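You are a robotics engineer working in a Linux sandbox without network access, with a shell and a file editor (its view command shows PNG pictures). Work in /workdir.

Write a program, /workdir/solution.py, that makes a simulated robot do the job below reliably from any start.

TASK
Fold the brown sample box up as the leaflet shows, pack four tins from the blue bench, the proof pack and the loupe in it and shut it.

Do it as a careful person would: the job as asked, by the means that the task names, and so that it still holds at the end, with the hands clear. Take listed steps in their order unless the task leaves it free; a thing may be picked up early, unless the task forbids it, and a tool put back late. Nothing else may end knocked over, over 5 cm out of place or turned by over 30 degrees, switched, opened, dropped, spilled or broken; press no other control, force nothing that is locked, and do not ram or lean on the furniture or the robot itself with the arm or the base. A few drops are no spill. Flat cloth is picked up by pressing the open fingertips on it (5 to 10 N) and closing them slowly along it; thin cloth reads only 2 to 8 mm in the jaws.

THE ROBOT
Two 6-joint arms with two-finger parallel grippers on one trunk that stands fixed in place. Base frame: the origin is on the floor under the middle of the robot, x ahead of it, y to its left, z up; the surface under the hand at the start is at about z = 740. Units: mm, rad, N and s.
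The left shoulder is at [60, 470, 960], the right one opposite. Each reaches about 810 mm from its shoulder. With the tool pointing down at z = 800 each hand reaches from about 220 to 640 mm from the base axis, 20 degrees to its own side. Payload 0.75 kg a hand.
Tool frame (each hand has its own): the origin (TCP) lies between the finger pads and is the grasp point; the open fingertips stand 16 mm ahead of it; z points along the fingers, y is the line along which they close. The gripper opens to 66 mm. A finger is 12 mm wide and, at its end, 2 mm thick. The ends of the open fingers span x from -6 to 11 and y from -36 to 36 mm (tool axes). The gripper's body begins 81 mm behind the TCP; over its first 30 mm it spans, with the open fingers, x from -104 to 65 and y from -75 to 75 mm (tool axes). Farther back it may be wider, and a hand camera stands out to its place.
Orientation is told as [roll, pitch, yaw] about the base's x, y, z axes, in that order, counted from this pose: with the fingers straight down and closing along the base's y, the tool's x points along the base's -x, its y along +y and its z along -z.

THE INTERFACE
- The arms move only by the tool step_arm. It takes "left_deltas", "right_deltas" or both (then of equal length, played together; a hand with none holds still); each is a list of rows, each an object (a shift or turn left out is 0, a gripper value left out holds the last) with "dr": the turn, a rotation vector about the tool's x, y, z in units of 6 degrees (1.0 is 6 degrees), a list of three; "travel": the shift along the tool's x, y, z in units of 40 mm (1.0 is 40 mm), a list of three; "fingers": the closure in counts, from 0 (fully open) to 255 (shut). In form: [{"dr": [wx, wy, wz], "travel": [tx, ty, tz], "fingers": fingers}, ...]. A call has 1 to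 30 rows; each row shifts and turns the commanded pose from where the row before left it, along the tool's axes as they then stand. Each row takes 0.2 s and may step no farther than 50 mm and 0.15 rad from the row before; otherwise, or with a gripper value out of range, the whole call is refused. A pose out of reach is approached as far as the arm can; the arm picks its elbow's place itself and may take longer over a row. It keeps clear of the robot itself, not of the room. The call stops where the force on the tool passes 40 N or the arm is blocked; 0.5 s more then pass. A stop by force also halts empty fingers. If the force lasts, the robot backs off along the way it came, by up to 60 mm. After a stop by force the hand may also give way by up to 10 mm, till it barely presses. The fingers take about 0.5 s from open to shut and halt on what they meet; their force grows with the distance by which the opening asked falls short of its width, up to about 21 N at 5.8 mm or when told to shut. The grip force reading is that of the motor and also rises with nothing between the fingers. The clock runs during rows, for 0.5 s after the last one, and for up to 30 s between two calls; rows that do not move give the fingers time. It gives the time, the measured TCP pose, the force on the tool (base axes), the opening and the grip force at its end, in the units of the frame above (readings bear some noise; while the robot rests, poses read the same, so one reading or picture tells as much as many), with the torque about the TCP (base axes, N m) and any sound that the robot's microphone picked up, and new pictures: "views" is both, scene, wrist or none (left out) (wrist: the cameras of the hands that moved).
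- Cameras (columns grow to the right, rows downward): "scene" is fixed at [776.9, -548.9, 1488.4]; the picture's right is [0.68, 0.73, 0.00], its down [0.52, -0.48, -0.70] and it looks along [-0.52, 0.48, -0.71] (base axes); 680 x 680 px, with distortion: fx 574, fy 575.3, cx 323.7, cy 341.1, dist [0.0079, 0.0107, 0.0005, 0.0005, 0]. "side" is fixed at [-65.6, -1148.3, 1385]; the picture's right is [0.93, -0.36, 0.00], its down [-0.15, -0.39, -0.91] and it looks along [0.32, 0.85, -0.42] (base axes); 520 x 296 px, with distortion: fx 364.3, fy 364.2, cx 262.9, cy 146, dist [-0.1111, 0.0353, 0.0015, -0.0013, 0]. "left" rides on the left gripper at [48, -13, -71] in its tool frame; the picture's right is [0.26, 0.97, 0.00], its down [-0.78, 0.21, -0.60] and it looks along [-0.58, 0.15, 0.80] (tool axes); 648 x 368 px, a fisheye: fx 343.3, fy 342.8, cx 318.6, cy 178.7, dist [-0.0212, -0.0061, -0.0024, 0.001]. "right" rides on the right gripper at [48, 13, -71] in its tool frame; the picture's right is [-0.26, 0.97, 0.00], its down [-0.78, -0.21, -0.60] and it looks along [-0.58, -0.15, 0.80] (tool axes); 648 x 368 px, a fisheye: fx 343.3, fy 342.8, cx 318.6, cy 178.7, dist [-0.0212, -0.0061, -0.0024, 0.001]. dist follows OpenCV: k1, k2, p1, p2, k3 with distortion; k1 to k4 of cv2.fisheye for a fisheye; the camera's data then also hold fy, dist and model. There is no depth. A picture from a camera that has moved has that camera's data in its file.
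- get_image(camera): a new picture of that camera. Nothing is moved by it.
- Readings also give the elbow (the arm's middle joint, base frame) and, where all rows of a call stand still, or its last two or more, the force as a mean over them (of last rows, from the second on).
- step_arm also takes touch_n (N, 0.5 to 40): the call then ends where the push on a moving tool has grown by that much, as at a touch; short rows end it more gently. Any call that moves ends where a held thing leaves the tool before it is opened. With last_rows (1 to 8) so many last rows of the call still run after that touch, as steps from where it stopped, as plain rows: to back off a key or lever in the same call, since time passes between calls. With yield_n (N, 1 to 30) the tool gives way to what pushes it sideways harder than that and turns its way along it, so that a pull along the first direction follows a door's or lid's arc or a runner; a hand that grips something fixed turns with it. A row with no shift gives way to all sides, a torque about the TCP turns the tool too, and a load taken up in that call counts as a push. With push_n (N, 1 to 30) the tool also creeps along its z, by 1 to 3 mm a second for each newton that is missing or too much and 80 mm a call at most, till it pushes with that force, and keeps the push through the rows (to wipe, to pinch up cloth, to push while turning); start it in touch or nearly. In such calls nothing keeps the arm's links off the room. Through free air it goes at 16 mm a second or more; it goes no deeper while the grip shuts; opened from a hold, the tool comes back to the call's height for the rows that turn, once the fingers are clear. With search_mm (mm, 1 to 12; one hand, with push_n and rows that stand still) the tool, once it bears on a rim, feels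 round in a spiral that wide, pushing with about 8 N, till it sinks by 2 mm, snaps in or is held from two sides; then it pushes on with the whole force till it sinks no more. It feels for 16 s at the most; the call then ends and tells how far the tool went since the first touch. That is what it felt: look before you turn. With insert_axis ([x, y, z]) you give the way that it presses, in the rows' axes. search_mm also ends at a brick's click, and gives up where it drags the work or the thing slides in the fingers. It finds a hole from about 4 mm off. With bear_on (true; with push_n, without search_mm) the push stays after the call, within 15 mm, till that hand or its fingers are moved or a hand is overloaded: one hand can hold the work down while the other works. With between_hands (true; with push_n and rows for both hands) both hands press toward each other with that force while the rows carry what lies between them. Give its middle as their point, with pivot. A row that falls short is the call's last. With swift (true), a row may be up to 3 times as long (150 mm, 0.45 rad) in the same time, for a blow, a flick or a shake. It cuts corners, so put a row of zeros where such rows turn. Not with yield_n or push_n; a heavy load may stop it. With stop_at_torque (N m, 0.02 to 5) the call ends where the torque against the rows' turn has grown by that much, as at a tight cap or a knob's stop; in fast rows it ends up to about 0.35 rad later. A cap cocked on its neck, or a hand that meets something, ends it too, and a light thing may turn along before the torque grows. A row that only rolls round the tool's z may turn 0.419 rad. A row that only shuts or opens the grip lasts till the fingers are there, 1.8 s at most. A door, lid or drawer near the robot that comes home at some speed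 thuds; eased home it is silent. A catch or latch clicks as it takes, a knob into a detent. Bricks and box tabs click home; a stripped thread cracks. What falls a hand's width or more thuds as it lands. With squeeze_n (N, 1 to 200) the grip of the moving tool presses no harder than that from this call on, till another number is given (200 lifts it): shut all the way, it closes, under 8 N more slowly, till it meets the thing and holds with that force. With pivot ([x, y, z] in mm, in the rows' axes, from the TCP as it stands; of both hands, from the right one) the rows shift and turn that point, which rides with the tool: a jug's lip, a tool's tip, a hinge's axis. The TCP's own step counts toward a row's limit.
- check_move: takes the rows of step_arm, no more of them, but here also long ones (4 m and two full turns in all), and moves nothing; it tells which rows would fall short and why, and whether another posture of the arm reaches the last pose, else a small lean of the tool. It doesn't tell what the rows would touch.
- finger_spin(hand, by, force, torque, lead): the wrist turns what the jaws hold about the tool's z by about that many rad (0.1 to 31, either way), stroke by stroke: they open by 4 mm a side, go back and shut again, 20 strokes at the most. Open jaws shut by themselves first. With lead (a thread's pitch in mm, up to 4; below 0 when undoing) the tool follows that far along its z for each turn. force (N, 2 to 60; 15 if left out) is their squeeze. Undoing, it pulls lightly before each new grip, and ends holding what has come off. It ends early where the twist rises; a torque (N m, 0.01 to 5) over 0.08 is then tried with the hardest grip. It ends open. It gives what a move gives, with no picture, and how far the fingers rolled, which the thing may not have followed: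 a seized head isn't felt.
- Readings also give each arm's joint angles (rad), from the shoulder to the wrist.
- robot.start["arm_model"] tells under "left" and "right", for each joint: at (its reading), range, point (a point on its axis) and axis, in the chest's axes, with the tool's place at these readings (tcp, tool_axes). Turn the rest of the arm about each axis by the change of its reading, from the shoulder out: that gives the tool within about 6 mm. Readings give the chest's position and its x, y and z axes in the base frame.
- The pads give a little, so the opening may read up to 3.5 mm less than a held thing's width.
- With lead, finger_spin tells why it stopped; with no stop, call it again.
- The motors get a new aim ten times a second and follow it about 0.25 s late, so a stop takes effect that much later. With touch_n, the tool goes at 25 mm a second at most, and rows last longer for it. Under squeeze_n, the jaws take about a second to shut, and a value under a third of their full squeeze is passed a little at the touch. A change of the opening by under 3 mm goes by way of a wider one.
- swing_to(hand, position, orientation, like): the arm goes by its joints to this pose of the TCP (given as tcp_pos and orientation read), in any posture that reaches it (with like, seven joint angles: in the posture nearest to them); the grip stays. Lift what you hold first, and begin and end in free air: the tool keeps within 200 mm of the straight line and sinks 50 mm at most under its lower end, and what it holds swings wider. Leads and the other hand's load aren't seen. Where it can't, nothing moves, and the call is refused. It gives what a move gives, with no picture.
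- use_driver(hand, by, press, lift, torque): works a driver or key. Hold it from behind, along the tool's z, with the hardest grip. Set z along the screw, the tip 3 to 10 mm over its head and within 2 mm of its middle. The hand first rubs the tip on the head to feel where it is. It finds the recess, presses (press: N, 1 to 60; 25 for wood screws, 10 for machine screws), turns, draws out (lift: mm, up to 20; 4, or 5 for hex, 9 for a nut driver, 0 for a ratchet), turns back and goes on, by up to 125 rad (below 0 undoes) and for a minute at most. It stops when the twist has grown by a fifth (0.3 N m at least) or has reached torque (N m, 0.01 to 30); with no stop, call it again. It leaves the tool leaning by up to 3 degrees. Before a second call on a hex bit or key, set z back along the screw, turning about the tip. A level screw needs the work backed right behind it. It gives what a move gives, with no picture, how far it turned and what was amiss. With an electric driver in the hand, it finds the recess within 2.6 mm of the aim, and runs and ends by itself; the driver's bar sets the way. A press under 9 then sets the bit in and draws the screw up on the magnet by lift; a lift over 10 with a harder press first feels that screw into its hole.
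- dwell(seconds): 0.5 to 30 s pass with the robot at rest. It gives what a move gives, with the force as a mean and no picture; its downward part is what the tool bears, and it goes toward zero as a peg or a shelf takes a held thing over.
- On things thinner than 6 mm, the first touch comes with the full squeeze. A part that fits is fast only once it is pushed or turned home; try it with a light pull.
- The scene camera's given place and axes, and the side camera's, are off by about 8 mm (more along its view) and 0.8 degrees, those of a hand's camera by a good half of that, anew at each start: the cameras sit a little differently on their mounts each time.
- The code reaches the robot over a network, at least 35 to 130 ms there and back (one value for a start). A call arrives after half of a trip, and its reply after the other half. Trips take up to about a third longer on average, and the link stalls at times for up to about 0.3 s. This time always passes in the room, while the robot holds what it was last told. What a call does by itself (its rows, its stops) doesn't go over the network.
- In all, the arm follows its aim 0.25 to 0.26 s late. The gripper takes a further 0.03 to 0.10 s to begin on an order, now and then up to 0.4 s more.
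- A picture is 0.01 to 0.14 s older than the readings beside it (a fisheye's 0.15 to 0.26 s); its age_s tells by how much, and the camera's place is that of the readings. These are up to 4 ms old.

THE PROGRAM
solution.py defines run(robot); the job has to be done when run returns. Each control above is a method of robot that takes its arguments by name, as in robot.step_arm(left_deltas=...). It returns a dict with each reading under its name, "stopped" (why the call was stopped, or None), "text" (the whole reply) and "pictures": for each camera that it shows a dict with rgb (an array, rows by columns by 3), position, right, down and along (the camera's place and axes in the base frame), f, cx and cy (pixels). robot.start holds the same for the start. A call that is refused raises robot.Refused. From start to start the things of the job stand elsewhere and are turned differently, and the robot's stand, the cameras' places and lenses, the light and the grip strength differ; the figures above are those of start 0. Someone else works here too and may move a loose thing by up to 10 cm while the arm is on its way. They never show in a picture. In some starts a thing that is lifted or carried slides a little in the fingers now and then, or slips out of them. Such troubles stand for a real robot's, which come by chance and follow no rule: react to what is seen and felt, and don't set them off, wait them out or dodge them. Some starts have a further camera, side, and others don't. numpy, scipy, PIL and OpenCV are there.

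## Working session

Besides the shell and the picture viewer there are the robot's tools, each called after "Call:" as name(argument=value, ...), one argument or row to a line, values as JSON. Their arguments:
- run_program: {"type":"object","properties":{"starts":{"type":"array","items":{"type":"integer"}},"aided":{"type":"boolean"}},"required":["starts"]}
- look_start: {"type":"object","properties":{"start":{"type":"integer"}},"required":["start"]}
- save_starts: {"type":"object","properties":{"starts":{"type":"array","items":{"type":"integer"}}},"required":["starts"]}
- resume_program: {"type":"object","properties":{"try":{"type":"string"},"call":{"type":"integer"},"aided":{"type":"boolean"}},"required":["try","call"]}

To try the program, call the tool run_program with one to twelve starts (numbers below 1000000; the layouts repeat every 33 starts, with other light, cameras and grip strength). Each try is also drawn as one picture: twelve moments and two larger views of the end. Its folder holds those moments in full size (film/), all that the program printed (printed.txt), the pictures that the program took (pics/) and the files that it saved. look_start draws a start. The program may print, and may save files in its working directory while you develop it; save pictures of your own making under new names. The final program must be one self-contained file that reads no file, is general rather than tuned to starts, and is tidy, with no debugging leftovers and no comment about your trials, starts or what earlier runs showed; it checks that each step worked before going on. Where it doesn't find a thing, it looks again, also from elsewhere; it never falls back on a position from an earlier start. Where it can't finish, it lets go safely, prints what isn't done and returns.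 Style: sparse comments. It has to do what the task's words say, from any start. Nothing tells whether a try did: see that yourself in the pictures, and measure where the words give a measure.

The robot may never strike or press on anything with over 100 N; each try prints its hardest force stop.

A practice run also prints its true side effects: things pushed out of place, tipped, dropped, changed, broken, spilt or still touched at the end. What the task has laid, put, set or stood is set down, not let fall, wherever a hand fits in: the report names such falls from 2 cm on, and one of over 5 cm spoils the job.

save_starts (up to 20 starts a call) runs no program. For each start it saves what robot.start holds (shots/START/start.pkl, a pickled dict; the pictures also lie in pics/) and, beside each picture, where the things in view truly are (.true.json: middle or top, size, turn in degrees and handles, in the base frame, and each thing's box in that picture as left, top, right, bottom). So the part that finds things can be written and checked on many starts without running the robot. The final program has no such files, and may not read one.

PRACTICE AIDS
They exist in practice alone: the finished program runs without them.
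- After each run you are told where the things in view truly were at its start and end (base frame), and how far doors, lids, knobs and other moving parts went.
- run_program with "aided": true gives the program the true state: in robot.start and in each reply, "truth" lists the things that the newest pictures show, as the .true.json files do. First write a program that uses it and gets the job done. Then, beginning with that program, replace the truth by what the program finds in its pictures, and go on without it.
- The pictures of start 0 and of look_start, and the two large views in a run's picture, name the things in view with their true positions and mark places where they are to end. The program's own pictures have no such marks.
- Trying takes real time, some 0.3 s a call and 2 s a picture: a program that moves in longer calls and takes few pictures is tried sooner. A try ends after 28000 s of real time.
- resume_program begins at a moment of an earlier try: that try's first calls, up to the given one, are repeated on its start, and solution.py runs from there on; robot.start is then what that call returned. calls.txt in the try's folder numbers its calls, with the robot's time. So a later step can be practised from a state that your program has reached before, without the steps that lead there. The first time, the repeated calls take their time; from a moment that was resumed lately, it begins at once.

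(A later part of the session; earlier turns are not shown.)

```bash
cd /workdir && sed -n 318,670p src/job.py
```

```text
            set_down(end)
        except Trouble:
            self.rig.wait(0.5)
            if arm.asked == 0 and arm.opening > width - 8:
                arm.rest()
                nearest = np.argmin([np.linalg.norm((pose[0] - arm.goal[0])[:2]) for pose in poses])
                self.rig.move(hand, lifted(arm.goal, poses[nearest][0][2] - arm.goal[0][2]), *poses[nearest::-1])
                set_down(holding(thing.xy, 0, R))
            raise

    def clear(self, zone):
        """Put the things that lie in a zone of the map aside."""
        away = distance_to(zone)
        for thing in sorted(self.things, key=lambda thing: -away[cells(thing.xy)]):
            if not (zone & thing.covers(MAP)).any():
                continue
            hand, room, radius = self.hand_for(thing), self.room(thing), RADIUS[thing.kind]
            free = (away > radius + 6) & (self.bench.inland > radius + 8)
            for gap, R in itertools.product((24, 8), self.grips(thing, room)[:12:3]):
                ends = room.fits(bulk(R, OPEN), 8, (free & (room.gaps[0] > radius + gap))[cells(NODES)])
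                route = room.route(hand, thing, R, ends)
                if route:
                    break
            require(route, f'there is no room to put the {thing.kind} aside')
            R = self.pick(thing, R)
            self.bring(thing, R, route, holding(route[-1][0], -0.8, R))
            thing.xy = route[-1][0]

    def berth(self, thing, R, room, over):
        """The pose at which the thing and the opened fingers have the most room in the box."""
        hand, options = self.hand_for(thing), []
        spots = grid(-60, 61, -37, 42, 4, 0).reshape(-1, 3)
        liking = (-0.2 * np.linalg.norm(spots[:, None, :2] - SLOTS, axis=-1).min(1)
                  - 3 * (spots[:, 1] * SIGN[hand] > 0) + (np.abs(spots[:, 0]) < 20))
        spots = self.box.point(spots)
        liking -= np.maximum(0, RADIUS['tin'] - room.around(spots[:, None] + Z * CARD))
        square = self.box.place.value[2] - np.arctan2(R[1, 1], R[0, 1])
        for turn in wrap(square + np.radians(np.arange(0, 360, 90 if thing.kind == 'proof pack' else 15))):
            turned = rot(Z * turn) @ R
            gaps = room.around(spots[:, None] + Z * CARD + bulk(turned, WIDTH[thing.kind] + 7, thing))
            scores = np.minimum(gaps, 8) - 6 * (gaps < 1) + liking - 0.6 * abs(turn)
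            options += [(scores[i], holding(spots[i, :2], CARD - 0.8, turned)) for i in np.argsort(-scores)[:12]]
        for _, pose in sorted(options, key=lambda option: -option[0]):
            way = line(holding(over, OVER_WALL, R), lifted(pose, OVER_WALL))
            if all(reachable(hand, each) for each in way):
                return pose
        raise Trouble(f'there is no room in the box for the {thing.kind}')

    def look_inside(self, hand):
        """What is seen in the box, and, as less sure, what was seen there before and is hidden now."""
        views = self.locate([hand], {'back': (self.box['back'], 0, 100)}, PEEK)
        x, y = self.box.place.value[:2]
        seen = [thing for thing in find_things(views, (x - 130, x + 130, y - 120, y + 120), floor=CARD)
                if self.inside(thing.xy) and thing.score > 0.5]
        return seen + [Thing(thing.kind, thing.xy, thing.yaw, 0.48) for thing in self.packed
                       if all(np.linalg.norm(thing.xy - other.xy) > 35 for other in seen)]

    def pack(self, count):
        if len(self.packed) >= count:
            return
        require(self.things, 'not found: ' + ', '.join(self.missing(self.packed)))
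        thing = min(self.things, key=lambda thing: (thing.kind != 'proof pack', self.hand_for(thing) == 'left',
                                                    np.linalg.norm(thing.xy - self.work[:2])))
        hand, room = self.hand_for(thing), self.room(thing)
        self.stand_by(OTHER[hand])
        ends = np.linalg.norm(NODES - self.box.point([0, -20 * SIGN[hand], 0]), axis=-1) < 22
        for R in self.grips(thing, room):
            route = reachable(hand, holding(NODES[ends].mean(0)[:2], OVER_WALL, R)) and room.route(
                hand, thing, R, ends, OVER_WALL * self.inside(NODES))
            if route:
                break
        require(route, f'there is no way to the box for the {thing.kind}')
        planned = self.berth(thing, R, room, route[-1][0])
        self.bring(thing, self.pick(thing, R), route, planned)
        self.things.remove(thing)
        self.take_stock(self.things, self.look_inside(hand))
        require(len(self.packed) >= count, f'the {thing.kind} is not seen in the box')


class Folder(Carrier):
    def within_reach(self, hand, poses, gap=8):
        return all(reachable(hand, (p, R)) and self.fixtures.around(p + hand_points(50) @ R.T) > gap for p, R in poses)

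    def near_place(self):
        """The near side needs bench under it and room from the robot's stand, a far ear room from the leaflet."""
        for turn in (0, 7, 14):
            place = np.array([max(405 - 1.6 * turn, self.bench.edge + 130), self.work[1], np.radians(turn)])
            if any(self.within_reach(hand, [on_ear(hand, 1, 18, 0, place)], 14) for hand in HANDS):
                break
        return place

    def lies_at(self, place, slack=1):
        return (np.abs(self.box.place.value - place) / slack < [8, 12, 0.06]).all()

    def make_room(self):
        near, zone = self.near_place(), np.zeros(MAP.shape[:2], bool)
        for place in [*np.linspace(self.box.place.value, near, 8), *np.linspace(near, self.work, 4)[1:]]:
            zone |= card_height(Box(place)) > 0
        for place, patch in ((near, (-160, -140, -115, -15)), (self.work, (140, 160, -115, -15)),
                             (self.work, (-22, 22, -220, -175)), (self.work, (-15, 15, 310, 335))):
            zone[cells(Box(place).point(grid(*patch, 2, 0)))] = True
        self.clear(distance_to(zone) < 12)

    def ear_hold(self, goal):
        """A hand, its poses on an ear, as much of the way to a goal as they allow, and whether it can tip there."""
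        start = self.box.place.value
        ends = map(np.array, itertools.product(*np.c_[goal, (start + goal) / 2, start, self.work]))
        ends = [goal] + [end for end in ends if not self.lies_at(end)]
        holds = [(s > 0 and 0 < tilt < 20 and goal[2] * SIGN[hand] <= 0, hand, s, tilt)
                 for s in (1, -1) for tilt in (13, 18, 26, 35, -10) for hand in self.turns]
        for gap, end in itertools.product((8, 0), sorted(ends, key=lambda end: np.abs(end - goal) @ [1, 2, 100])):
            way = np.linspace(start, end, 7)
            for swings, hand, s, tilt in sorted(holds, key=lambda hold: not hold[0]):
                pose = partial(on_ear, hand, s, tilt, self.box[SIDES[s] + ' side'])
                borne = self.bench.inland[cells(self.box.point([s * SIDE, -98 * SIGN[hand], 0]))] > 8
                if borne and self.within_reach(hand, [pose(start, 60), *map(pose, way)], gap):
                    return hand, pose, way, swings and np.allclose(end, goal)
        raise Trouble('no ear of the blank is within reach')

    def hold_down(self, hand):
        """Pin the blank as near its middle as this hand reaches."""
        for v, tilt in ((20, 48), (45, 48), (70, 48), (70, 28), (105, 48), (105, 15), (155, 48), (155, 28), (155, 5)):
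            point = 0, -v * SIGN[hand], CARD
            pose = self.at(point, pointing(Y * SIGN[hand], tilt))
            if reachable(hand, pose) and reachable(hand, lifted(pose, 77)):
                break
        self.pin(hand, point, tilt=tilt)

    def pinch_ear(self, hand, pose):
        """Close across the ear's width, pressing, so that the inner fingertip sinks into the slit beside it."""
        arm = self.arms[hand]
        self.hold_down(OTHER[hand])
        self.rig.fly({hand: pose(60, 2)}, opening=54)
        for lean in (2, 3, 1, 2.5):
            self.rig.move(hand, pose(10, lean), step=12, opening=54, hold=1)
            self.rig.settle(hand)
            arm.want = -3 * Z
            self.rig.move(hand, pose(2, lean), step=4, hold=1)
            self.rig.move(hand, opening=0, hold=10, squeeze_n=7.5)
            arm.want = -5 * Z
            self.rig.move(hand, pose(1, 0), step=1, hold=2)
            self.rig.move(hand, hold=3, squeeze_n=200)
            self.rig.press(**{hand: 0})
            if 33 < arm.opening < 41:
                return
            self.rig.move(hand, pose(20, lean), step=4, opening=arm.opening + 4)
        self.turns.reverse()
        raise Trouble('the ear is not in the jaws')

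    def release_ear(self, hand):
        """The fingertip may be wedged in the slit and would take the blank along: ease it out while that is held."""
        arm, (p, R) = self.arms[hand], self.arms[hand].goal
        self.hold_down(OTHER[hand])
        self.rig.move(hand, opening=44, hold=2)
        for height, twist in ((12, 0), (14, 0.05), (16, -0.05), (18, 0.1), (20, -0.1), (22, 0)):
            self.rig.move(hand, (p + Z * height, R @ rot((Y + Z) * twist)), step=1, hold=4)
            if arm.pose[0][2] > arm.goal[0][2] - 4:
                break
        self.rig.move(hand, (p + Z * 60, R), step=8)

    def slide(self, goal, bent):
        """Draw the blank towards a goal by an ear, and bend its near side there; tells whether that is bent by now."""
        hand, pose, way, swings = self.ear_hold(goal)
        self.let_go(hand)
        self.pinch_ear(hand, partial(pose, way[0]))
        self.stand_by(OTHER[hand])
        self.rig.move(hand, *[pose(place, 5, -3) for place in way], step=8, hold=1)
        self.box.lay(way[-1])
        if swings and not bent and self.arms[hand].opening > 33:
            bent = self.bend_side(-1, hand)
        self.rig.move(hand, pose(way[-1], 1), step=2)
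        self.release_ear(hand)
        self.locate(HANDS, {'near side': BENT if bent else (0, 0, 48)})
        return bent

    def bend_side(self, s, hand):
        """Hold a side flat while this hand swings the rest of the box up about their crease; tells if its grip held."""
        hinge, opening = ([s * SIDE, 0, CARD / 2], s * Y), self.arms[hand].opening
        self.pin(OTHER[hand], (s * 114, 55 * SIGN[hand], CARD), opening=10, tilt=25, lean=10 * s)
        self.tip_box(hand, *hinge, 50)
        self.rig.wait(2)
        held = self.arms[hand].opening > opening / 2
        self.tip_box(hand, *hinge, -25)
        self.let_go(OTHER[hand])
        self.tip_box(hand, *hinge, -25)
        return held

    def haul(self):
        """Bring the box within both hands' reach by a side that stands."""
        if not self.lies_at(self.work):
            self.stand_by('left')
            self.grab_side('right')
            (p, R), (centre, turn) = self.arms['right'].goal, self.box.frame
            way = np.linspace(self.box.place.value, self.work, 5)
            self.rig.move('right', *[Box(place).pose((p - centre) @ turn, turn.T @ R, 0 * TIP) for place in way],
                          step=8, hold=2)
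            self.box.lay(self.work)
            self.locate()

    def raise_side(self, s):
        name, out, arm = SIDES[s] + ' side', s * X, self.arms['right']
        if self.box[name] >= 76:
            return
        bent = self.box[name] > 32
        if s > 0:
            self.haul()
            if not bent:
                self.let_go('left')
                self.grab_side('right', 32)
                require(self.bend_side(s, 'right'), 'the box slipped from the jaws')
                self.locate(HANDS, {name: BENT})
                self.haul()
        else:
            for _ in range(5):
                if not (bent and self.lies_at(self.near_place(), 2)):
                    bent = self.slide(self.near_place(), bent)
            require(bent, 'its crease is not bent')
        crease, R = np.array([s * SIDE, -36, CARD / 2]), pointing(Y, 25, out, 10)

        def below(degrees):
            edge = crease + 43.3 * raised(degrees - 2, out)
            return edge + R[:, 2] * min(10.4, (4.5 - edge[2]) / R[2, 2])

        def arc(degrees):
            return crease + 35.3 * raised(degrees, out)

        self.pin('left', (0, 55, CARD), 18)
        first, tip = np.clip(self.box[name], 20, 26), TIP + X * 6 - s * Y * OPEN / 2
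        self.rig.fly({'right': self.at(below(first) + out * 9 + Z * 60, R, tip)}, opening=OPEN)
        go = self.guide('right', R, tip)
        go(below(first) + out * 9, step=10)
        self.rig.settle('right')
        go(below(first), step=4, push=-2 * out, hold=1)
        go(*map(below, np.linspace(first, 76, 7)), step=4, push=1.5 * Z - 4 * out)
        go(arc(85), arc(100), step=6, push=-3.5 * out)
        go(arc(120), arc(143), step=6, push=-2.5 * (out + Z), hold=1)
        go(push=-4 * out - 8.5 * Z, hold=4)
        require((arm.goal[0] - arm.pose[0]) @ out < 11, 'the finger has missed it')
        self.rig.wait(12)
        go(arc(110), arc(80), arc(70) + Z * 45, step=10, push=0)
        self.locate(['right'], {name: (85, 0, 100), SIDES[s] + ' front ear': (-4, -40, 8),
                                SIDES[s] + ' back ear': (-4, -40, 8)})
        require(self.box[name] >= 76, 'it does not stand')

    def fold_ear(self, su, sv):
        name = SIDES[su] + (' back ear' if sv > 0 else ' front ear')
        hand, top, seconds, enough = ('left', 155, 8, 65) if sv > 0 else ('right', 110, 0, 38)
        self.haul()
        self.let_go(hand)
        if sv > 0:
            self.pin('right', (0, -72, CARD))
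        else:
            self.pin('left', (0, 68, CARD), opening=40)

        def pose(degrees, up=0):
            ear = raised(degrees, sv * Y, -su * X)
            tilt = np.interp(degrees, [90, 150], [15 * (su > 0), -8]) * (sv > 0)
            R = axes_of(-raised(tilt, Z, ear), np.cross(ear, Z) * su)
            return self.at([su * SIDE, sv * EAR, 27 + up] + ear * 42, R)

        first, rest = max(self.box[name], min(self.box[name] + 22, 14)), 0.56 * top
        self.rig.fly({hand: pose(first, 50)}, opening=OPEN)
        self.rig.move(hand, pose(first), step=15)
        self.clamp(hand, 1, 5, 'the ear')
        self.rig.move(hand, *map(pose, np.linspace(first, top, 10)[1:]), hold=1)
        self.rig.wait(seconds)
        held = self.arms[hand].opening >= 1
        self.rig.move(hand, *map(pose, np.linspace(top, rest, 5)[1:]))
        self.rig.move(hand, opening=25, hold=1)
        self.rig.move(hand, pose(rest, 50))
        self.locate([hand], {name: (rest, rest - 24, rest + 8) if held else (0, -40, 96)})
        require(self.box[name] >= enough, 'it does not stay in')

    def raise_front(self):
        """Stand the front wall up, and break the crease at its top between the fingers."""
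        def below(degrees, off=0, up=0):
            lean = np.interp(degrees, [10, 74], [45, 10])
            _, v, z = [0, -END - off, CARD / 2 + up] + 92.3 * raised(degrees, -Y) + 18 * raised(lean - 90)
            return v, z, -lean, OPEN

        if self.box['top'] > 38:
            return
        self.haul()
        self.let_go('right')
        first = max(self.box['front'] - 14, 10)
        if self.box['front'] < 14:
            self.grab_side('left')
            self.tip_box('left', SIDE * X, Y, 14)
        self.rig.fly({'right': self.jaw_pose(0, *below(first, 32, 60), -1)}, opening=OPEN)
        self.jaws('right', [below(first, 32, 8)], side=-1, step=12)
        self.rig.settle('right')
        self.jaws('right', [below(first, 0, 1)], side=-1)
        if self.box['front'] < 14:
            self.tip_box('left', SIDE * X, Y, -14)
        self.pin('left', (0, 68, CARD), opening=40)
        self.arms['right'].want = 2 * Y + Z
        self.jaws('right', map(below, np.linspace(first, 74, 7)[1:]), side=-1, step=6)
        self.arms['right'].want = 1.5 * Y
        self.jaws('right', [(-84.4, 85.6, -10, OPEN)], side=-1, step=6, hold=1)
        self.jaws('right', [(-85, 60, -5, 40), (-85, 42, 0, 10)], side=-1, hold=1)

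        def under_crease(degrees, lean, opening=10):
            _, v, z = [0, -END, CARD / 2] + 40 * raised(degrees, -Y) + CARD / 2 * raised(degrees + 90, -Y)
            return v, z, lean, opening

        self.arms['right'].want = -2 * (Y + Z)
        self.jaws('right', [under_crease(70, 10), under_crease(45, 20), under_crease(15, 30)])
        self.rig.wait(5)
        self.arms['right'].want = np.zeros(3)
        self.jaws('right', [under_crease(17, 28, 14), under_crease(45, 10, 14)])
        self.jaws('right', [(-95, 70, 5, 30), (-95, 105, 0, 30)], step=10)
        self.locate(['right'], {'front': (35, 0, 96), 'top': (49, 0, 96)})
        require(self.box['front'] > 15 and self.box['top'] > 25, 'it does not stand')

    def turn_inner_wall(self, first, fold):
        """One finger turns the inner wall over, which draws the front wall up; gives that finger's way down."""
        def behind(front, off=0):
            _, v, z = [0, -END - off, CARD / 2] + 45.4 * raised(front, -Y) + 37 * raised(front + fold + 14 - off, -Y)
            return v, z, -15, OPEN

        self.rig.fly({'right': lifted(self.jaw_pose(0, *behind(first, 14)), 45)}, opening=OPEN)
        self.jaws('right', [behind(first, 14)], step=12)
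        self.jaws('right', [*map(behind, np.linspace(first, max(first, 122 - fold), 5)), (-57, 60, -15, OPEN)])
        self.arms['right'].want = -3 * Z
        self.jaws('right', [(-54, 53, -15, OPEN)], step=3)
        return [(-56, 48, -15, OPEN), (-60, 45, -15, OPEN), (-52, 43, -12, 48), (-46, 38, -9, 43), (-47, 26, -4, 38),
                (-53, 16, 0, 31)]

    def prop_front_wall(self, first):
        """An inner wall that has sprung back is too limp for that, so the other finger raises the front wall."""
        def below(front, off=0):
            _, v, z = [0, -END - off, 0] + 45.4 * raised(front, -Y) + 9 * raised(-60)
            return v, max(z, 4), -30, OPEN

        self.rig.fly({'right': lifted(self.jaw_pose(0, *below(first, 14), -1), 70)}, opening=OPEN)
        self.jaws('right', [below(first, 14)], side=-1, step=12)
        self.rig.settle('right')
        self.arms['right'].want = 4 * Y
        self.jaws('right', [*map(below, np.linspace(first, 78, 5)), (-87, 38, -45, OPEN), (-87, 38, -45, 32)], side=-1,
                  hold=2)
        self.arms['right'].want = 2 * Y - 3 * Z
        self.jaws('right', [(-86, 35, -15, 32)], side=-1, step=3)
        return [(-55, 26, -4, 32)]

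    def roll_inner_wall(self):
        """Bring the inner wall down with one finger and pinch it against the front wall."""
        arm, first, fold = self.arms['right'], self.box['front'], self.box['top'] + self.box['inner']
        self.pin('left', (0, 68, CARD), opening=40)
        self.rig.clicks = 0
        keys = self.turn_inner_wall(first, fold) if fold < 70 else self.prop_front_wall(first)
        for push in (5, 7, 10):
            arm.want = -push * Z
            self.jaws('right', keys + [(-55, 9, 0, 27)], step=3, hold=2)
```

```bash
cd /workdir && cat src/bench.py src/things.py
```

```text
# The map of the bench, and the heights at which things are carried over it.
CELL, LEVEL = 2.0, 5.0
MAP = grid(100, 860, -640, 680, CELL, BENCH)
NODES = MAP[::4, ::4]
STAND_EDGE, STAND_HEIGHT = 185.0, 98.0
GRIP, GRIP_HEIGHT = np.array([2.5, 0.0, 11.0]), 11.0
OVER_WALL = 60
LIFTS = (15, 30, OVER_WALL, 90, 115, 150, 190)


def cells(points):
    col, row = np.moveaxis(np.rint((points[..., :2] - MAP[0, 0, :2]) / CELL).astype(int), -1, 0)
    return np.clip(row, 0, MAP.shape[0] - 1), np.clip(col, 0, MAP.shape[1] - 1)


def distance_to(mask):
    return np.minimum(cv2.distanceTransform(np.uint8(~mask), cv2.DIST_L2, 5), 250) * CELL


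def card_height(box):
    points, height = box.shape()[0], np.zeros(MAP.shape[:2])
    for i in range(len(NAMES)):
        rim = points[RIM_PANEL == i]
        face = rim + (rim.mean(0) - rim) * np.linspace(0, 1, 70)[:, None, None]
        np.maximum.at(height, cells(face), face[..., 2] - BENCH + CARD / 2)
    return ndimage.grey_closing(height, 4)


def hand_points(opening):
    """Points on the fingers, the gripper's body and its cameras, in the tool's axes."""
    points = [(2.5 - 0.06 * up + x * (6 + 0.32 * up), s * (opening / 2 + y * min(2 + 0.445 * up, 25)), 16 - up)
              for up in (0, 6, 12, 20, 30, 40, 52, 70) for x in (-1, 0, 1) for y in (0, 1) for s in (-1, 1)]
    points += [(x, y, z) for x in (-30, 28) for y in np.linspace(-75, 75, 7) for z in (-69, -111)]
    points += [(x, y, z) for x, z in ((40, -71), (65, -71), (65, -94), (-55, -89), (-110, -89), (-110, -134))
               for y in (-35, 0, 35)]
    return np.array(points)


def limbs(arm):
    """Points round each link of an arm, and round its hand."""
    p, R, points, _ = chain(arm.name, arm.q)
    ball, joints = 50 * unit(list(itertools.product((-1, 0, 1), repeat=3))), [*points[1:4], p - 110 * R[:, 2]]
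    return [np.r_[a + ball, b + ball] for a, b in zip(joints, joints[1:])] + [p + hand_points(OPEN) @ R.T]


def holding(xy, lift, R):
    return np.r_[xy, BENCH + GRIP_HEIGHT + lift] - R @ GRIP, R


def bulk(R, opening, thing=None):
    """Points of the hand and of the thing in it, from the middle of the thing's underside."""
    points = (hand_points(opening) - GRIP) @ R.T + Z * GRIP_HEIGHT
    if thing is None:
        return points
    ring = np.exp(2j * np.pi * np.arange(24) / 24) * RADIUS[thing.kind]
    length, jaws = unit(np.cross(Z, R[:, 1])), R[:, 1]
    rim = np.outer(np.clip(ring.real, -27.5, 27.5), length) + np.outer(np.clip(ring.imag, -21.5, 21.5), jaws)
    return np.r_[points, rim]


class Bench:
    """Where the bench top is, and how high things stand on it that are no part of the job."""

    def __init__(self, colour, edges):
        x, y = MAP[0, :, 0], MAP[:, 0, 1]
        across = ndimage.maximum_filter1d(-edges.real, 3, 0)
        lines = np.percentile(across[:, (x > 310) & (x < 680)], 30, 1) * (y < -200)
        end = np.flatnonzero(lines >= 0.7 * lines.max())[-1] - 1
        corner = np.convolve(across[end], np.repeat([1, -1], 15), 'same') / 30
        lines = np.percentile(ndimage.maximum_filter1d(edges.real, 3, 1)[end:], [40, 55, 70], 0).mean(0)
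        self.edge = x[np.argmax((lines + corner * (lines > 0.3)) * (x > STAND_EDGE) * (x < 380))] - CELL
        self.inland = distance_to((MAP[..., 0] < self.edge) | (MAP[..., 1] < min(y[end], -200)))
        self.plain = cv2.GaussianBlur(np.abs(edges), (0, 0), 1) < 0.35
        self.blue = colour[..., 2] > 1.25 * colour[..., 0] + 5
        self.height = np.zeros(self.plain.shape)

    def find_fixtures(self, box, things):
        ours = distance_to(card_height(box) > 0) < 10
        for thing in things:
            ours |= thing.covers(MAP, 22)
        patches = ndimage.label(self.plain & ~ours & (self.inland > 10))[0]
        shore = np.bincount(patches[ndimage.binary_dilation(ours, iterations=2)], minlength=patches.max() + 1)
        bare = (patches > 0) & (shore[patches] > 20)
        taken = ndimage.binary_opening(~(bare | ours | self.blue) & (self.inland > 10), iterations=4)
        taken |= np.maximum.accumulate(taken & (MAP[..., 0] > self.edge + 310), 1)
        taken = (distance_to(distance_to(taken) > 45) > 44) & ~ours
        self.height = np.where(taken, np.maximum(26, 1.75 * distance_to(~taken)), 0)
        self.height[MAP[..., 0] <= STAND_EDGE] = STAND_HEIGHT


class Room:
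    """The free room at each height over the bench, between all that stands on it."""

    def __init__(self, bench, box, things):
        height = np.maximum(bench.height, card_height(box) if box else 0)
        for thing in things:
            height = np.maximum(height, thing.covers(MAP) * (THING_HEIGHT + CARD))
        self.inland = bench.inland
        self.gaps = np.array([np.float16(distance_to(height > max(z, 4.5))) for z in np.arange(0, 300, LEVEL)])

    def around(self, points):
        level = np.clip((points[..., 2] - BENCH - 2) // LEVEL, 0, len(self.gaps) - 1).astype(int)
        return self.gaps[(level, *cells(points))].min(-1)

    def fits(self, points, gap, among):
        fits = np.zeros_like(among)
        fits[among] = self.around(NODES[among][:, None] + points) >= gap
        return fits

    def route(self, hand, thing, R, ends, least=0):
        """A low way, as (xy, lift), for a held thing to the nearest of the nodes marked in 'ends'."""
        points = bulk(R, WIDTH[thing.kind], thing)
        wrists = NODES + Z * (GRIP_HEIGHT + OVER_WALL) - R @ (GRIP + Z * PALM)
        usable = np.linalg.norm(wrists - shoulder(hand), axis=-1) < 600
        lift = np.full(usable.shape, LIFTS[-1])
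        for height in LIFTS[:-1]:
            lift[self.fits(points + Z * height, 12, usable & (lift > height))] = height
        lift = np.maximum(lift, least)
        toll = 1 + (ndimage.maximum_filter(lift, 3) / 30) ** 3 + 400 * (self.inland[cells(NODES)] < 24) + 1e5 * ~usable
        index, links = np.arange(toll.size).reshape(toll.shape), []
        for a, b, length in ((index[1:], index[:-1], 1), (index[:, 1:], index[:, :-1], 1),
                             (index[1:, 1:], index[:-1, :-1], 1.42), (index[1:, :-1], index[:-1, 1:], 1.42)):
            links.append((length * (toll.flat[a.ravel()] + toll.flat[b.ravel()]), a.ravel(), b.ravel()))
        cost, a, b = map(np.concatenate, zip(*links))
        nodes = NODES.reshape(-1, 3)[:, :2]
        start = (np.linalg.norm(nodes - thing.xy, axis=1) + 1e3 * ~usable.ravel()).argmin()
        total, before = dijkstra(sparse.csr_matrix((cost, (a, b)), (toll.size,) * 2), False, start, True)
        way = [np.where(ends.ravel(), total, np.inf).argmin()]
        if not ends.any() or total[way[0]] > 1e5:
            return None
        while way[0] != start:
            way.insert(0, before[way[0]])
        places = ndimage.uniform_filter1d(nodes[way], 3, 0, mode='nearest')
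        lifts = ndimage.grey_closing(ndimage.maximum_filter1d(lift.flat[way], 5), 9)
        return [(thing.xy, lifts[0]), *zip(places[2:-1:2], lifts[2:-1:2]), (nodes[way[-1]], lifts[-1])]


# The things to pack.
THING_HEIGHT = 19.0
WIDTH = {'tin': 43.0, 'loupe': 40.0, 'proof pack': 40.0}
RADIUS = {'tin': 21.5, 'loupe': 20.0, 'proof pack': 34.0}
WANTED = {'tin': 4, 'loupe': 1, 'proof pack': 1}


class Thing:
    def __init__(self, kind, xy, yaw=0.0, score=1.0):
        self.kind, self.xy, self.yaw, self.score = kind, np.array(xy, float), yaw, score

    def covers(self, plane, margin=0.0):
        along, across = np.moveaxis(np.abs((plane[..., :2] - self.xy) @ rot(Z * self.yaw)[:2, :2]), -1, 0)
        if self.kind == 'proof pack':
            return (along < 27.5 + margin) & (across < 20 + margin)
        return np.hypot(along, across) < RADIUS[self.kind] + margin


def coverage(view, plane):
    """Where a view shows each spot of a level plane, and how well."""
    pixels, distance = view.project(plane), np.linalg.norm(plane - view.eye, axis=-1)
    seen = cv2.erode(sample(view.unhidden(), pixels), np.ones((5, 5))) > 0.99
    return pixels, seen * ((view.eye[2] - BENCH) / distance) ** 4 * (300 / distance) ** 2


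def overlay(views, plane):
    """The views laid on a level plane: mean colour and edge directions (angle doubled)."""
    colour, edges, total = 0, 0, 1e-9
    for view in views:
        pixels, weight = coverage(view, plane)
        rgb = sample(cv2.GaussianBlur(view.rgb * view.gains, (0, 0), 140 / (view.eye[2] - BENCH)), pixels)
        weight = weight * (1.02 - cv2.blur(np.float32(sample(view.rgb, pixels).min(-1) > 235), (25, 25))) ** 2
        log = np.log(cv2.GaussianBlur(rgb, (0, 0), 0.6) + 25)
        slope = (cv2.Sobel(log, -1, 1, 0) + 1j * cv2.Sobel(log, -1, 0, 1)) / 8
        edges = edges + weight * np.sum(slope ** 2, -1) / (np.sum(np.abs(slope) ** 2, -1) + 0.035 ** 2)
        colour, total = colour + weight[..., None] * rgb, total + weight
    return colour / total[..., None], edges / total


def stencil(kind, yaw, cell):
    """The edges that the top of such a thing shows, as a filter for edge directions."""
    if kind == 'proof pack':
        t = np.linspace(-1, 1, 40)
        lines = [(s * 27.5 + 19j * t, 1, 1.0) for s in (-1, 1)] + [(26 * t + s * 20j, -1, 1.3) for s in (-1, 1)]
        lines += [(s * 17.7 + 17j * t, 1, 0.5) for s in (-1, 1)]
    else:
        ring = np.exp(2j * np.pi * np.arange(120) / 120)
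        lines = [(r * ring, ring ** 2, w) for r, w in zip((16, 21.3) if kind == 'tin' else (13.3, 18.6), (2, 1))]
    half, turn = int(38 / cell), np.exp(1j * yaw)
    y, x = np.mgrid[-half:half + 1, -half:half + 1]
    kernel = total = 0
    for points, direction, weight in lines:
        blots = weight * np.exp(-np.abs((x + 1j * y)[..., None] - points * turn / cell) ** 2 / 0.5)
        kernel, total = kernel + np.sum(blots * direction * turn ** 2, -1), total + blots.sum()
    return kernel / total


def find_things(views, bounds, cell=1.5, floor=0.0):
    plane = grid(*bounds, cell, BENCH + floor + THING_HEIGHT - 0.5)
    colour, edges = overlay(views, plane)
    red, green, blue = np.moveaxis(colour / (colour.mean(-1, keepdims=True) + 10), -1, 0)
    found = []
    for kind in WANTED:
        best, yaws = np.zeros((2, *edges.shape))
        for yaw in np.radians(np.arange(0, 180, 3)) if kind == 'proof pack' else [0.0]:
            kernel = stencil(kind, yaw, cell)
            score = sum(cv2.filter2D(np.float32(part(edges)), -1, part(kernel)) for part in (np.real, np.imag))
            yaws[score > best], best = yaw, np.maximum(best, score)
        for row, col in np.argwhere((best > 0.36) & (best == ndimage.maximum_filter(best, int(25 / cell)))):
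            thing = Thing(kind, plane[row, col, :2], yaws[row, col], best[row, col])
            top = thing.covers(plane, -1)
            greenness = np.percentile((green - np.maximum(red, blue) - 0.4 * np.abs(red - blue))[top], 75)
            has_pink = np.percentile((np.minimum(red, blue) - green)[top], 98) > 0.02
            if (greenness > 0.03 if kind == 'loupe' else greenness < 0.1) and (has_pink or kind != 'proof pack'):
                found.append(thing)
    things = []
    for thing in sorted(found, key=lambda t: -t.score):
        if all(np.linalg.norm(thing.xy - other.xy) > 35 for other in things):
            things.append(thing)
    return things
```

```bash
cd /workdir && cat src/arms.py src/dev.py; sed -n 296,320p src/job.py
```

```text
# The soft joints: N m per rad, rad per N m of the arm's weight, and rad by which friction holds them back.
STIFFNESS = np.array([43.0, 230, 230, 78, 45, 10])
SAG = np.array([0, 2.0, 2.5, 6, 10, 0]) / 1000
LAG = np.array([2.4, 3.4, 6.2, 3.7, 2.7, 2.5]) / 1000
LAG_BY_LOAD = np.array([0, 1.35, 0, 0, 0, 0]) / 1000
TIP = np.array([2.5, 0.0, 16.0])
OPEN = 66.0


class Trouble(Exception):
    pass


def require(condition, complaint):
    if not condition:
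        raise Trouble(complaint)


def pointing(ahead, tilt=0.0, out=Y, lean=0.0):
    """Fingers down, the camera facing 'ahead' and the fingers tilted that way, the hand leaning over to 'out'."""
    ahead = unit(ahead)
    return (rot(np.cross(Z, unit(out)) * np.radians(lean)) @ rot(np.cross(ahead, Z) * np.radians(tilt))
            @ np.c_[-ahead, np.cross(Z, ahead), -Z])


def axes_of(fingers, jaws):
    fingers = unit(fingers)
    jaws = unit(jaws - fingers * (jaws @ fingers))
    return np.c_[np.cross(jaws, fingers), jaws, fingers]


def blend(a, b, t):
    return a[0] + (b[0] - a[0]) * t, a[1] @ rot(rotvec(a[1].T @ b[1]) * t)


def strides(a, b, step, turn):
    return max(np.linalg.norm(b[0] - a[0]) / step, np.linalg.norm(rotvec(a[1].T @ b[1])) / turn)


def line(a, b, step=25.0, turn=0.11):
    count = int(strides(a, b, step, turn)) + 1
    return [blend(a, b, (i + 1) / count) for i in range(count)]


def reachable(hand, pose):
    q = inverse(hand, *pose)
    return q is not None and (q > Q_LOW + [0, 0, 0.26, 0.6, 2.1, 0.1]).all() and (q < Q_HIGH - 0.1).all()


class Arm:
    """One arm: 'aim' is what its motors were told, 'goal' the true pose that is meant, 'want' the push to exert."""

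    def __init__(self, name, reply):
        self.name = name
        self.joints = Unknown([0.02, 0.008, 0.008, 0.025, 0.03, 0.03])
        self.read(reply)
        self.asked = self.opening
        self.halted()
        self.rest()

    def halted(self):
        q = inverse(self.name, *self.seen, near=self.q)
        q = self.q if q is None else q
        self.aim = chain(self.name, q - SAG * gravity(self.name, q))[:2]
        self.push, self.stale = np.zeros(3), True

    def read(self, reply):
        self.seen = (np.array(reply[self.name + '_tcp_pos']),
                     Rot.from_euler('xyz', reply[self.name + '_orientation']).as_matrix() @ DOWN)
        self.q = np.delete(reply[self.name + '_joint angles'], 2)
        self.opening = reply[self.name + '_opening']

    def rest(self):
        self.goal, self.q_goal = self.pose, self.q + self.joints.value
        self.lead, self.trim, self.push, self.want = np.zeros(6), np.zeros(3), np.zeros(3), np.zeros(3)

    @property
    def pose(self):
        p, R = chain(self.name, self.q + self.joints.value + FLEX * gravity(self.name, self.q))[:2]
        return p + self.seen[0] - chain(self.name, self.q)[0], R

    def angles(self, pose, near=None):
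        q = inverse(self.name, pose[0] + self.trim, pose[1], near)
        require(q is not None and (q > Q_LOW).all() and (q < Q_HIGH).all(), f'the {self.name} arm cannot reach there')
        return q

    def row(self, pose, opening=None):
        """The row that brings the soft joints to this pose, in spite of sag and friction."""
        change = self.want - self.push
        self.push = self.push + change * min(1, 3 / (np.linalg.norm(change) + 1e-9))
        q = self.angles(pose, self.q_goal)
        load = gravity(self.name, q)
        self.lead = np.clip(self.lead + (q - self.q_goal) / 0.002, -1, 1)
        points, axes = chain(self.name, q)[2:]
        torque = np.cross(axes, pose[0] + pose[1] @ TIP - points) @ self.push / 1000
        told = (q - self.joints.value - (SAG + FLEX) * load + torque / STIFFNESS
                + self.lead * (LAG + LAG_BY_LOAD * np.abs(load)))
        aim = chain(self.name, np.clip(told, Q_LOW, Q_HIGH))[:2]
        p, R = blend(self.aim, aim, 1 / max(1, strides(self.aim, aim, 49, 0.148)))
        row = {'travel': (self.aim[1].T @ (p - self.aim[0]) / 40).tolist(),
               'dr': (rotvec(self.aim[1].T @ R) / np.radians(6)).tolist()}
        if opening is not None and abs(opening - self.asked) > 3.2:
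            self.asked = opening
            row['fingers'] = float(np.clip(255 * (1 - opening / OPEN), 0, 255))
        self.aim, self.goal, self.q_goal, self.stale = (p, R), pose, q, False
        return row


class Rig:
    def __init__(self, robot):
        self.robot = robot
        self.arms = {hand: Arm(hand, robot.start) for hand in HANDS}
        self.reply, self.clicks, self.adrift = robot.start, 0, False

    def take(self, reply):
        self.reply = reply
        self.clicks += str(reply.get('heard')).count('click')
        for arm in self.arms.values():
            arm.read(reply)

    def wait(self, seconds):
        if seconds:
            self.take(self.robot.dwell(seconds=seconds))

    def send(self, paths, openings, **call):
        before = [dict(vars(arm)) for arm in self.arms.values()]
        try:
            for hand, arm in self.arms.items():
                if hand in paths:
                    call[hand + '_deltas'] = [arm.row(*each) for each in zip(paths[hand], openings)]
                elif arm.stale or not np.allclose(arm.push, arm.want):
                    call[hand + '_deltas'] = [arm.row(arm.goal) for _ in openings]
            self.take(self.robot.step_arm(**call))
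        except (Trouble, self.robot.Refused) as refusal:
            for arm, state in zip(self.arms.values(), before):
                vars(arm).update(state)
            raise Trouble(str(refusal))
        stop = self.reply['stopped'] or ' '.join(key for key in self.reply if 'out of reach' in key)
        if stop:
            self.adrift = True
            for arm in self.arms.values():
                arm.halted()
        return stop

    def follow(self, paths, opening=None, hold=0, carrying=False, **options):
        """Play one pose a row for each hand named."""
        count = max(len(path) for path in paths.values()) + hold
        paths = {hand: path + [path[-1] if path else self.arms[hand].goal] * count for hand, path in paths.items()}
        openings = opening + opening[-1:] * hold if isinstance(opening, list) else [opening] * count
        first = 0
        while first < count:
            last = min(count, first + 30)
            stop = self.send({hand: path[first:last] for hand, path in paths.items()}, openings[first:last],
                             **(options if last == count else {}))
            require(not stop or 'left the tool' in stop and not carrying, stop)
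            played = re.search(r'row (\d+)', stop)
            first = first + int(played[1]) if played else last
            # Half-shut jaws do not keep still after a stop, so what they are closing on cannot wait.
            if self.adrift and not isinstance(opening, list):
                self.anchor()
                first = min(first, count - 1)

    def move(self, hand, *poses, step=25.0, **options):
        path = [self.arms[hand].goal]
        for pose in poses:
            path += line(path[-1], pose, step)
        self.follow({hand: path[1:]}, **options)

    def together(self, *pairs, step=6.0, **options):
        paths = {hand: [self.arms[hand].goal] for hand in HANDS}
        for pair in pairs:
            legs = [(paths[hand][-1], pose) for hand, pose in zip(HANDS, pair)]
            count = max(len(line(*leg, step)) for leg in legs)
            for hand, leg in zip(HANDS, legs):
                paths[hand] += [blend(*leg, (i + 1) / count) for i in range(count)]
        self.follow({hand: path[1:] for hand, path in paths.items()}, **options)

    def fly(self, poses, **options):
        """Go through free air, all joints turning evenly."""
        paths = {}
        for hand, pose in poses.items():
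            arm = self.arms[hand]
            arm.trim = np.zeros(3)
            ends = arm.q_goal, arm.angles(pose)
            rough = [chain(hand, q)[:2] for q in np.linspace(*ends, 9)]
            count = int(8 * max(strides(a, b, 32, 0.135) for a, b in zip(rough, rough[1:]))) + 2
            paths[hand] = [chain(hand, q)[:2] for q in np.linspace(*ends, count)[1:]]
        self.follow(paths, **options)

    def anchor(self):
        """Tell the robot outright to stay where it is, since a stop leaves its aim unknown."""
        self.adrift = False
        for hand, arm in self.arms.items():
            arm.halted()
            p, R = arm.aim
            with contextlib.suppress(self.robot.Refused):
                self.take(self.robot.swing_to(hand=hand, position=p.tolist(),
                                              orientation=Rot.from_matrix(R @ DOWN).as_euler('xyz').tolist()))

    def settle(self, hand):
        arm = self.arms[hand]
        for _ in range(3):
            miss = arm.goal[0] - arm.pose[0]
            if np.linalg.norm(miss) < 1.2:
                return
            arm.trim = np.clip(arm.trim + 0.8 * miss, -8, 8)
            self.move(hand, hold=1)

    def press(self, **forces):
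        for hand, force in forces.items():
            self.arms[hand].want = np.zeros(3) + force
        change = max(np.linalg.norm(arm.want - arm.push) for arm in self.arms.values())
        if change > 0.01:
            self.follow({hand: [] for hand in forces}, hold=1 + int(change / 3))


import pickle,base64,zlib,traceback,sys,time
np.set_printoptions(suppress=True,linewidth=200)
DIG=[0];LOG=[];CALL=[0];SPY=[None]
def log(*a): LOG.append(' '.join(map(str,a)))
def f1(v): return '('+','.join('%.1f'%x for x in v)+')'
def f0(v): return '('+','.join('%.0f'%x for x in v)+')'
TN={'back wall':'back','lid':'lid','lid flap':'flap','inner wall':'inner','front wall':'front','wall top':'top','left lid wing':'nw','right lid wing':'fw','left side':'ns','right side':'fs','left back ear':'nbe','right back ear':'fbe','left front ear':'nfe','right front ear':'ffe'}
def short(n): return n if ' ' not in n else ''.join(w[0] for w in n.split())
def truthline(reply):
    T=reply.get('truth') or []
    o=' '.join(sorted({'%s=%.*f'%(TN.get(t['name'][17:],t['name']),DIG[0],t['now']) for t in T if abs(t.get('now',0))>1.9}))
    b=['box %d %d %d y%d t%d'%(*t['centre'],t['yaw'],t['tilt']) for t in T if t['name']=='brown sample box'][:1]
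    return ' '.join(b+[o])
def run(robot):
    mock=type(robot).__name__=='Mock'
    g=Folder(robot);states={};first=0
    if STATE:
        class U(pickle.Unpickler):
            def persistent_load(s,n): return globals()[n]
        first,CALL[0],d=U(__import__('io').BytesIO(zlib.decompress(base64.b64decode(STATE)))).load();vars(g).update(d);g.rig.arms=g.arms;g.fixtures=Room(g.bench,None,[])
        for a in g.arms.values(): a.read(robot.start)
        if AT:
            J=pickle.loads(base64.b64decode(AT));CALL[0]=J[0]
            for a,j in zip(g.arms.values(),J[3]):
                _,a.aim,a.lead,a.push,a.trim,a.q_goal=j[:6];a.want=a.push;p,R=chain(a.name,a.q_goal)[:2];a.goal=p-a.trim,R;a.asked=a.opening;a.stale=False
    take=g.rig.take
    def take2(reply):
        take(reply);CALL[0]+=1
        JREC.append((CALL[0],reply['time_s'],bool(reply['stopped']),[(a.q,a.aim,a.lead,a.push,a.trim,a.q_goal,a.seen,reply[h+'_ft_force']) for h,a in g.arms.items()]))
        fr=[f for f in traceback.extract_stack() if hasattr(Folder,f.name) and f.name not in('insist','__init__')]
        s='%d %.0fs %s'%(CALL[0],reply['time_s'],'>'.join('%s:%d'%(f.name,f.lineno-getattr(Folder,f.name).__code__.co_firstlineno) for f in fr[-2:]))
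        for h,a in g.arms.items():
            key=(tuple(a.goal[0].round(1)),a.asked,tuple(a.want))
            if g.box and getattr(a,'last',None)!=key:
                c,B=g.box.frame;t=lambda P:B.T@(P[0]+P[1]@TIP-c)
                s+=' %s%s e%s F%s w%.1f'%(h[0].upper(),f0(t(a.goal)),f1(t(a.pose)-t(a.goal)),f0(reply[h+'_ft_force']),a.opening)
            elif np.linalg.norm(reply[h+'_ft_force'])>30: s+=' %s!F%s'%(h[0].upper(),f0(reply[h+'_ft_force']))
            a.last=key
        if reply.get('heard'): s+=' HEARD '+str(reply['heard'])
        if reply['stopped']: s+=' STOP '+reply['stopped'][:70]
        for k in reply:
            if 'out of reach' in k: s+=' SHORT '+k+str(reply[k])[:200]
        if SPY[0] and reply.get('pictures'): s+=' | '+truthline(reply)
        log(s)
    g.rig.take=take2
    send=g.rig.send
    g.rig.send=lambda p,o,**k:send(p,o,**({'views':SPY[0]} if SPY[0] and not mock else {})|k)
    loc=g.locate
    def locate(*a,**k):
        V=loc(*a,**k)
        log('  LOC',f1(g.box.place.value*[1,1,57.3]),' '.join(sorted('%s=%.0f'%(short(n),g.box[n]) for n in NAMES if abs(g.box[n])>1.9)),'mis %.3f'%misfit(g.box,V),[len(v.misses) for v in V])
        log('  TRU',truthline(g.rig.reply))
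        REC.append((CALL[0],a,k,dump(g.box),{n:({q:w for q,w in p.items() if q!='rgb'}) for n,p in g.rig.reply['pictures'].items()},{q:w for q,w in g.rig.reply.items() if q not in('pictures','text')}))
        return V
    def dump(o):
        class P(pickle.Pickler):
            def persistent_id(s,x): return x.__name__ if isinstance(x,type) and x.__name__ in('Box','Unknown','Arm','Camera','Bench','Thing','Room') else None
        b=__import__('io').BytesIO();P(b,2).dump(o);return zlib.compress(b.getvalue())
    REC=[];JREC=[]
    if mock: robot.attach(g,globals())
    else: g.locate=locate
    steps=list(g.steps())
    try:
        for i,st in list(enumerate(steps))[first:LAST]:
            states[i]=mock or (CALL[0],dump((i,CALL[0],{k:v for k,v in vars(g).items() if k not in('rig','fixtures') and not callable(v)})))
            log('STEP',i,st[0],'call',CALL[0]);SPY[0]='scene' if i in SPIED else None
            def step():
                try: st[1]()
                except Trouble as e: log('  TROUBLE',e);raise
            ok=g.insist(st[0],step,st[2])
            if i<2 or st[2] is None:
                log('  THINGS',' '.join(t.kind[0]+f0(t.xy)+'%.2f'%t.score for t in g.things),'PACKED',' '.join(t.kind[0]+f0(t.xy)+'%.2f'%t.score for t in g.packed))
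            if i==0 and ok: log('  CAL',*[f1(np.degrees(a.joints.value)) for a in g.arms.values()],'edge',g.bench.edge,'box',f1(g.box.place.value*[1,1,57.3]),truthline(g.rig.reply))
            if not ok: print('FAILED',i,st[0]);break
        else: print('END OK %.0f s'%g.rig.reply['time_s'])
    except Exception as e:
        print('EXC',repr(e)[:200]);log(traceback.format_exc())
        if mock: raise
    if not mock:
        open('log.txt','w').write('\n'.join(LOG)+'\n');pickle.dump(states,open('states.pkl','wb'));pickle.dump(REC,open('rec.pkl','wb'));pickle.dump(JREC,open('jrec.pkl','wb'))
        self.clamp(hand, WIDTH[thing.kind] - 5, WIDTH[thing.kind] + 2, f'the {thing.kind}')
        return R

    def bring(self, thing, R, route, end):
        """Carry the thing along a route and set it down at a pose, or back where it was if that fails."""
        hand = self.hand_for(thing)
        arm, width = self.arms[hand], WIDTH[thing.kind]

        def set_down(pose):
            self.rig.move(hand, lifted(pose, 12), step=12, carrying=True)
            self.rig.settle(hand)
            self.rig.move(hand, pose, step=5, hold=1, carrying=True)
            require(arm.opening > width - 8, f'the {thing.kind} slipped out')
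            require(arm.pose[0][2] < pose[0][2] + 13, f'the {thing.kind} came down on something')
            self.rig.move(hand, opening=width + 7, hold=3)
            self.rig.move(hand, lifted(pose, 24), lifted(pose, 55), step=12)
            self.rig.move(hand, self.aloft(hand, pose))

        poses = [holding(xy, lift, R) for xy, lift in [(thing.xy, route[0][1])] + route[1:]]
        try:
            self.rig.move(hand, poses[0], step=12, carrying=True)
            self.rig.move(hand, *poses[1:], lifted(end, poses[-1][0][2] - end[0][2]), carrying=True)
            set_down(end)
        except Trouble:
            self.rig.wait(0.5)
```

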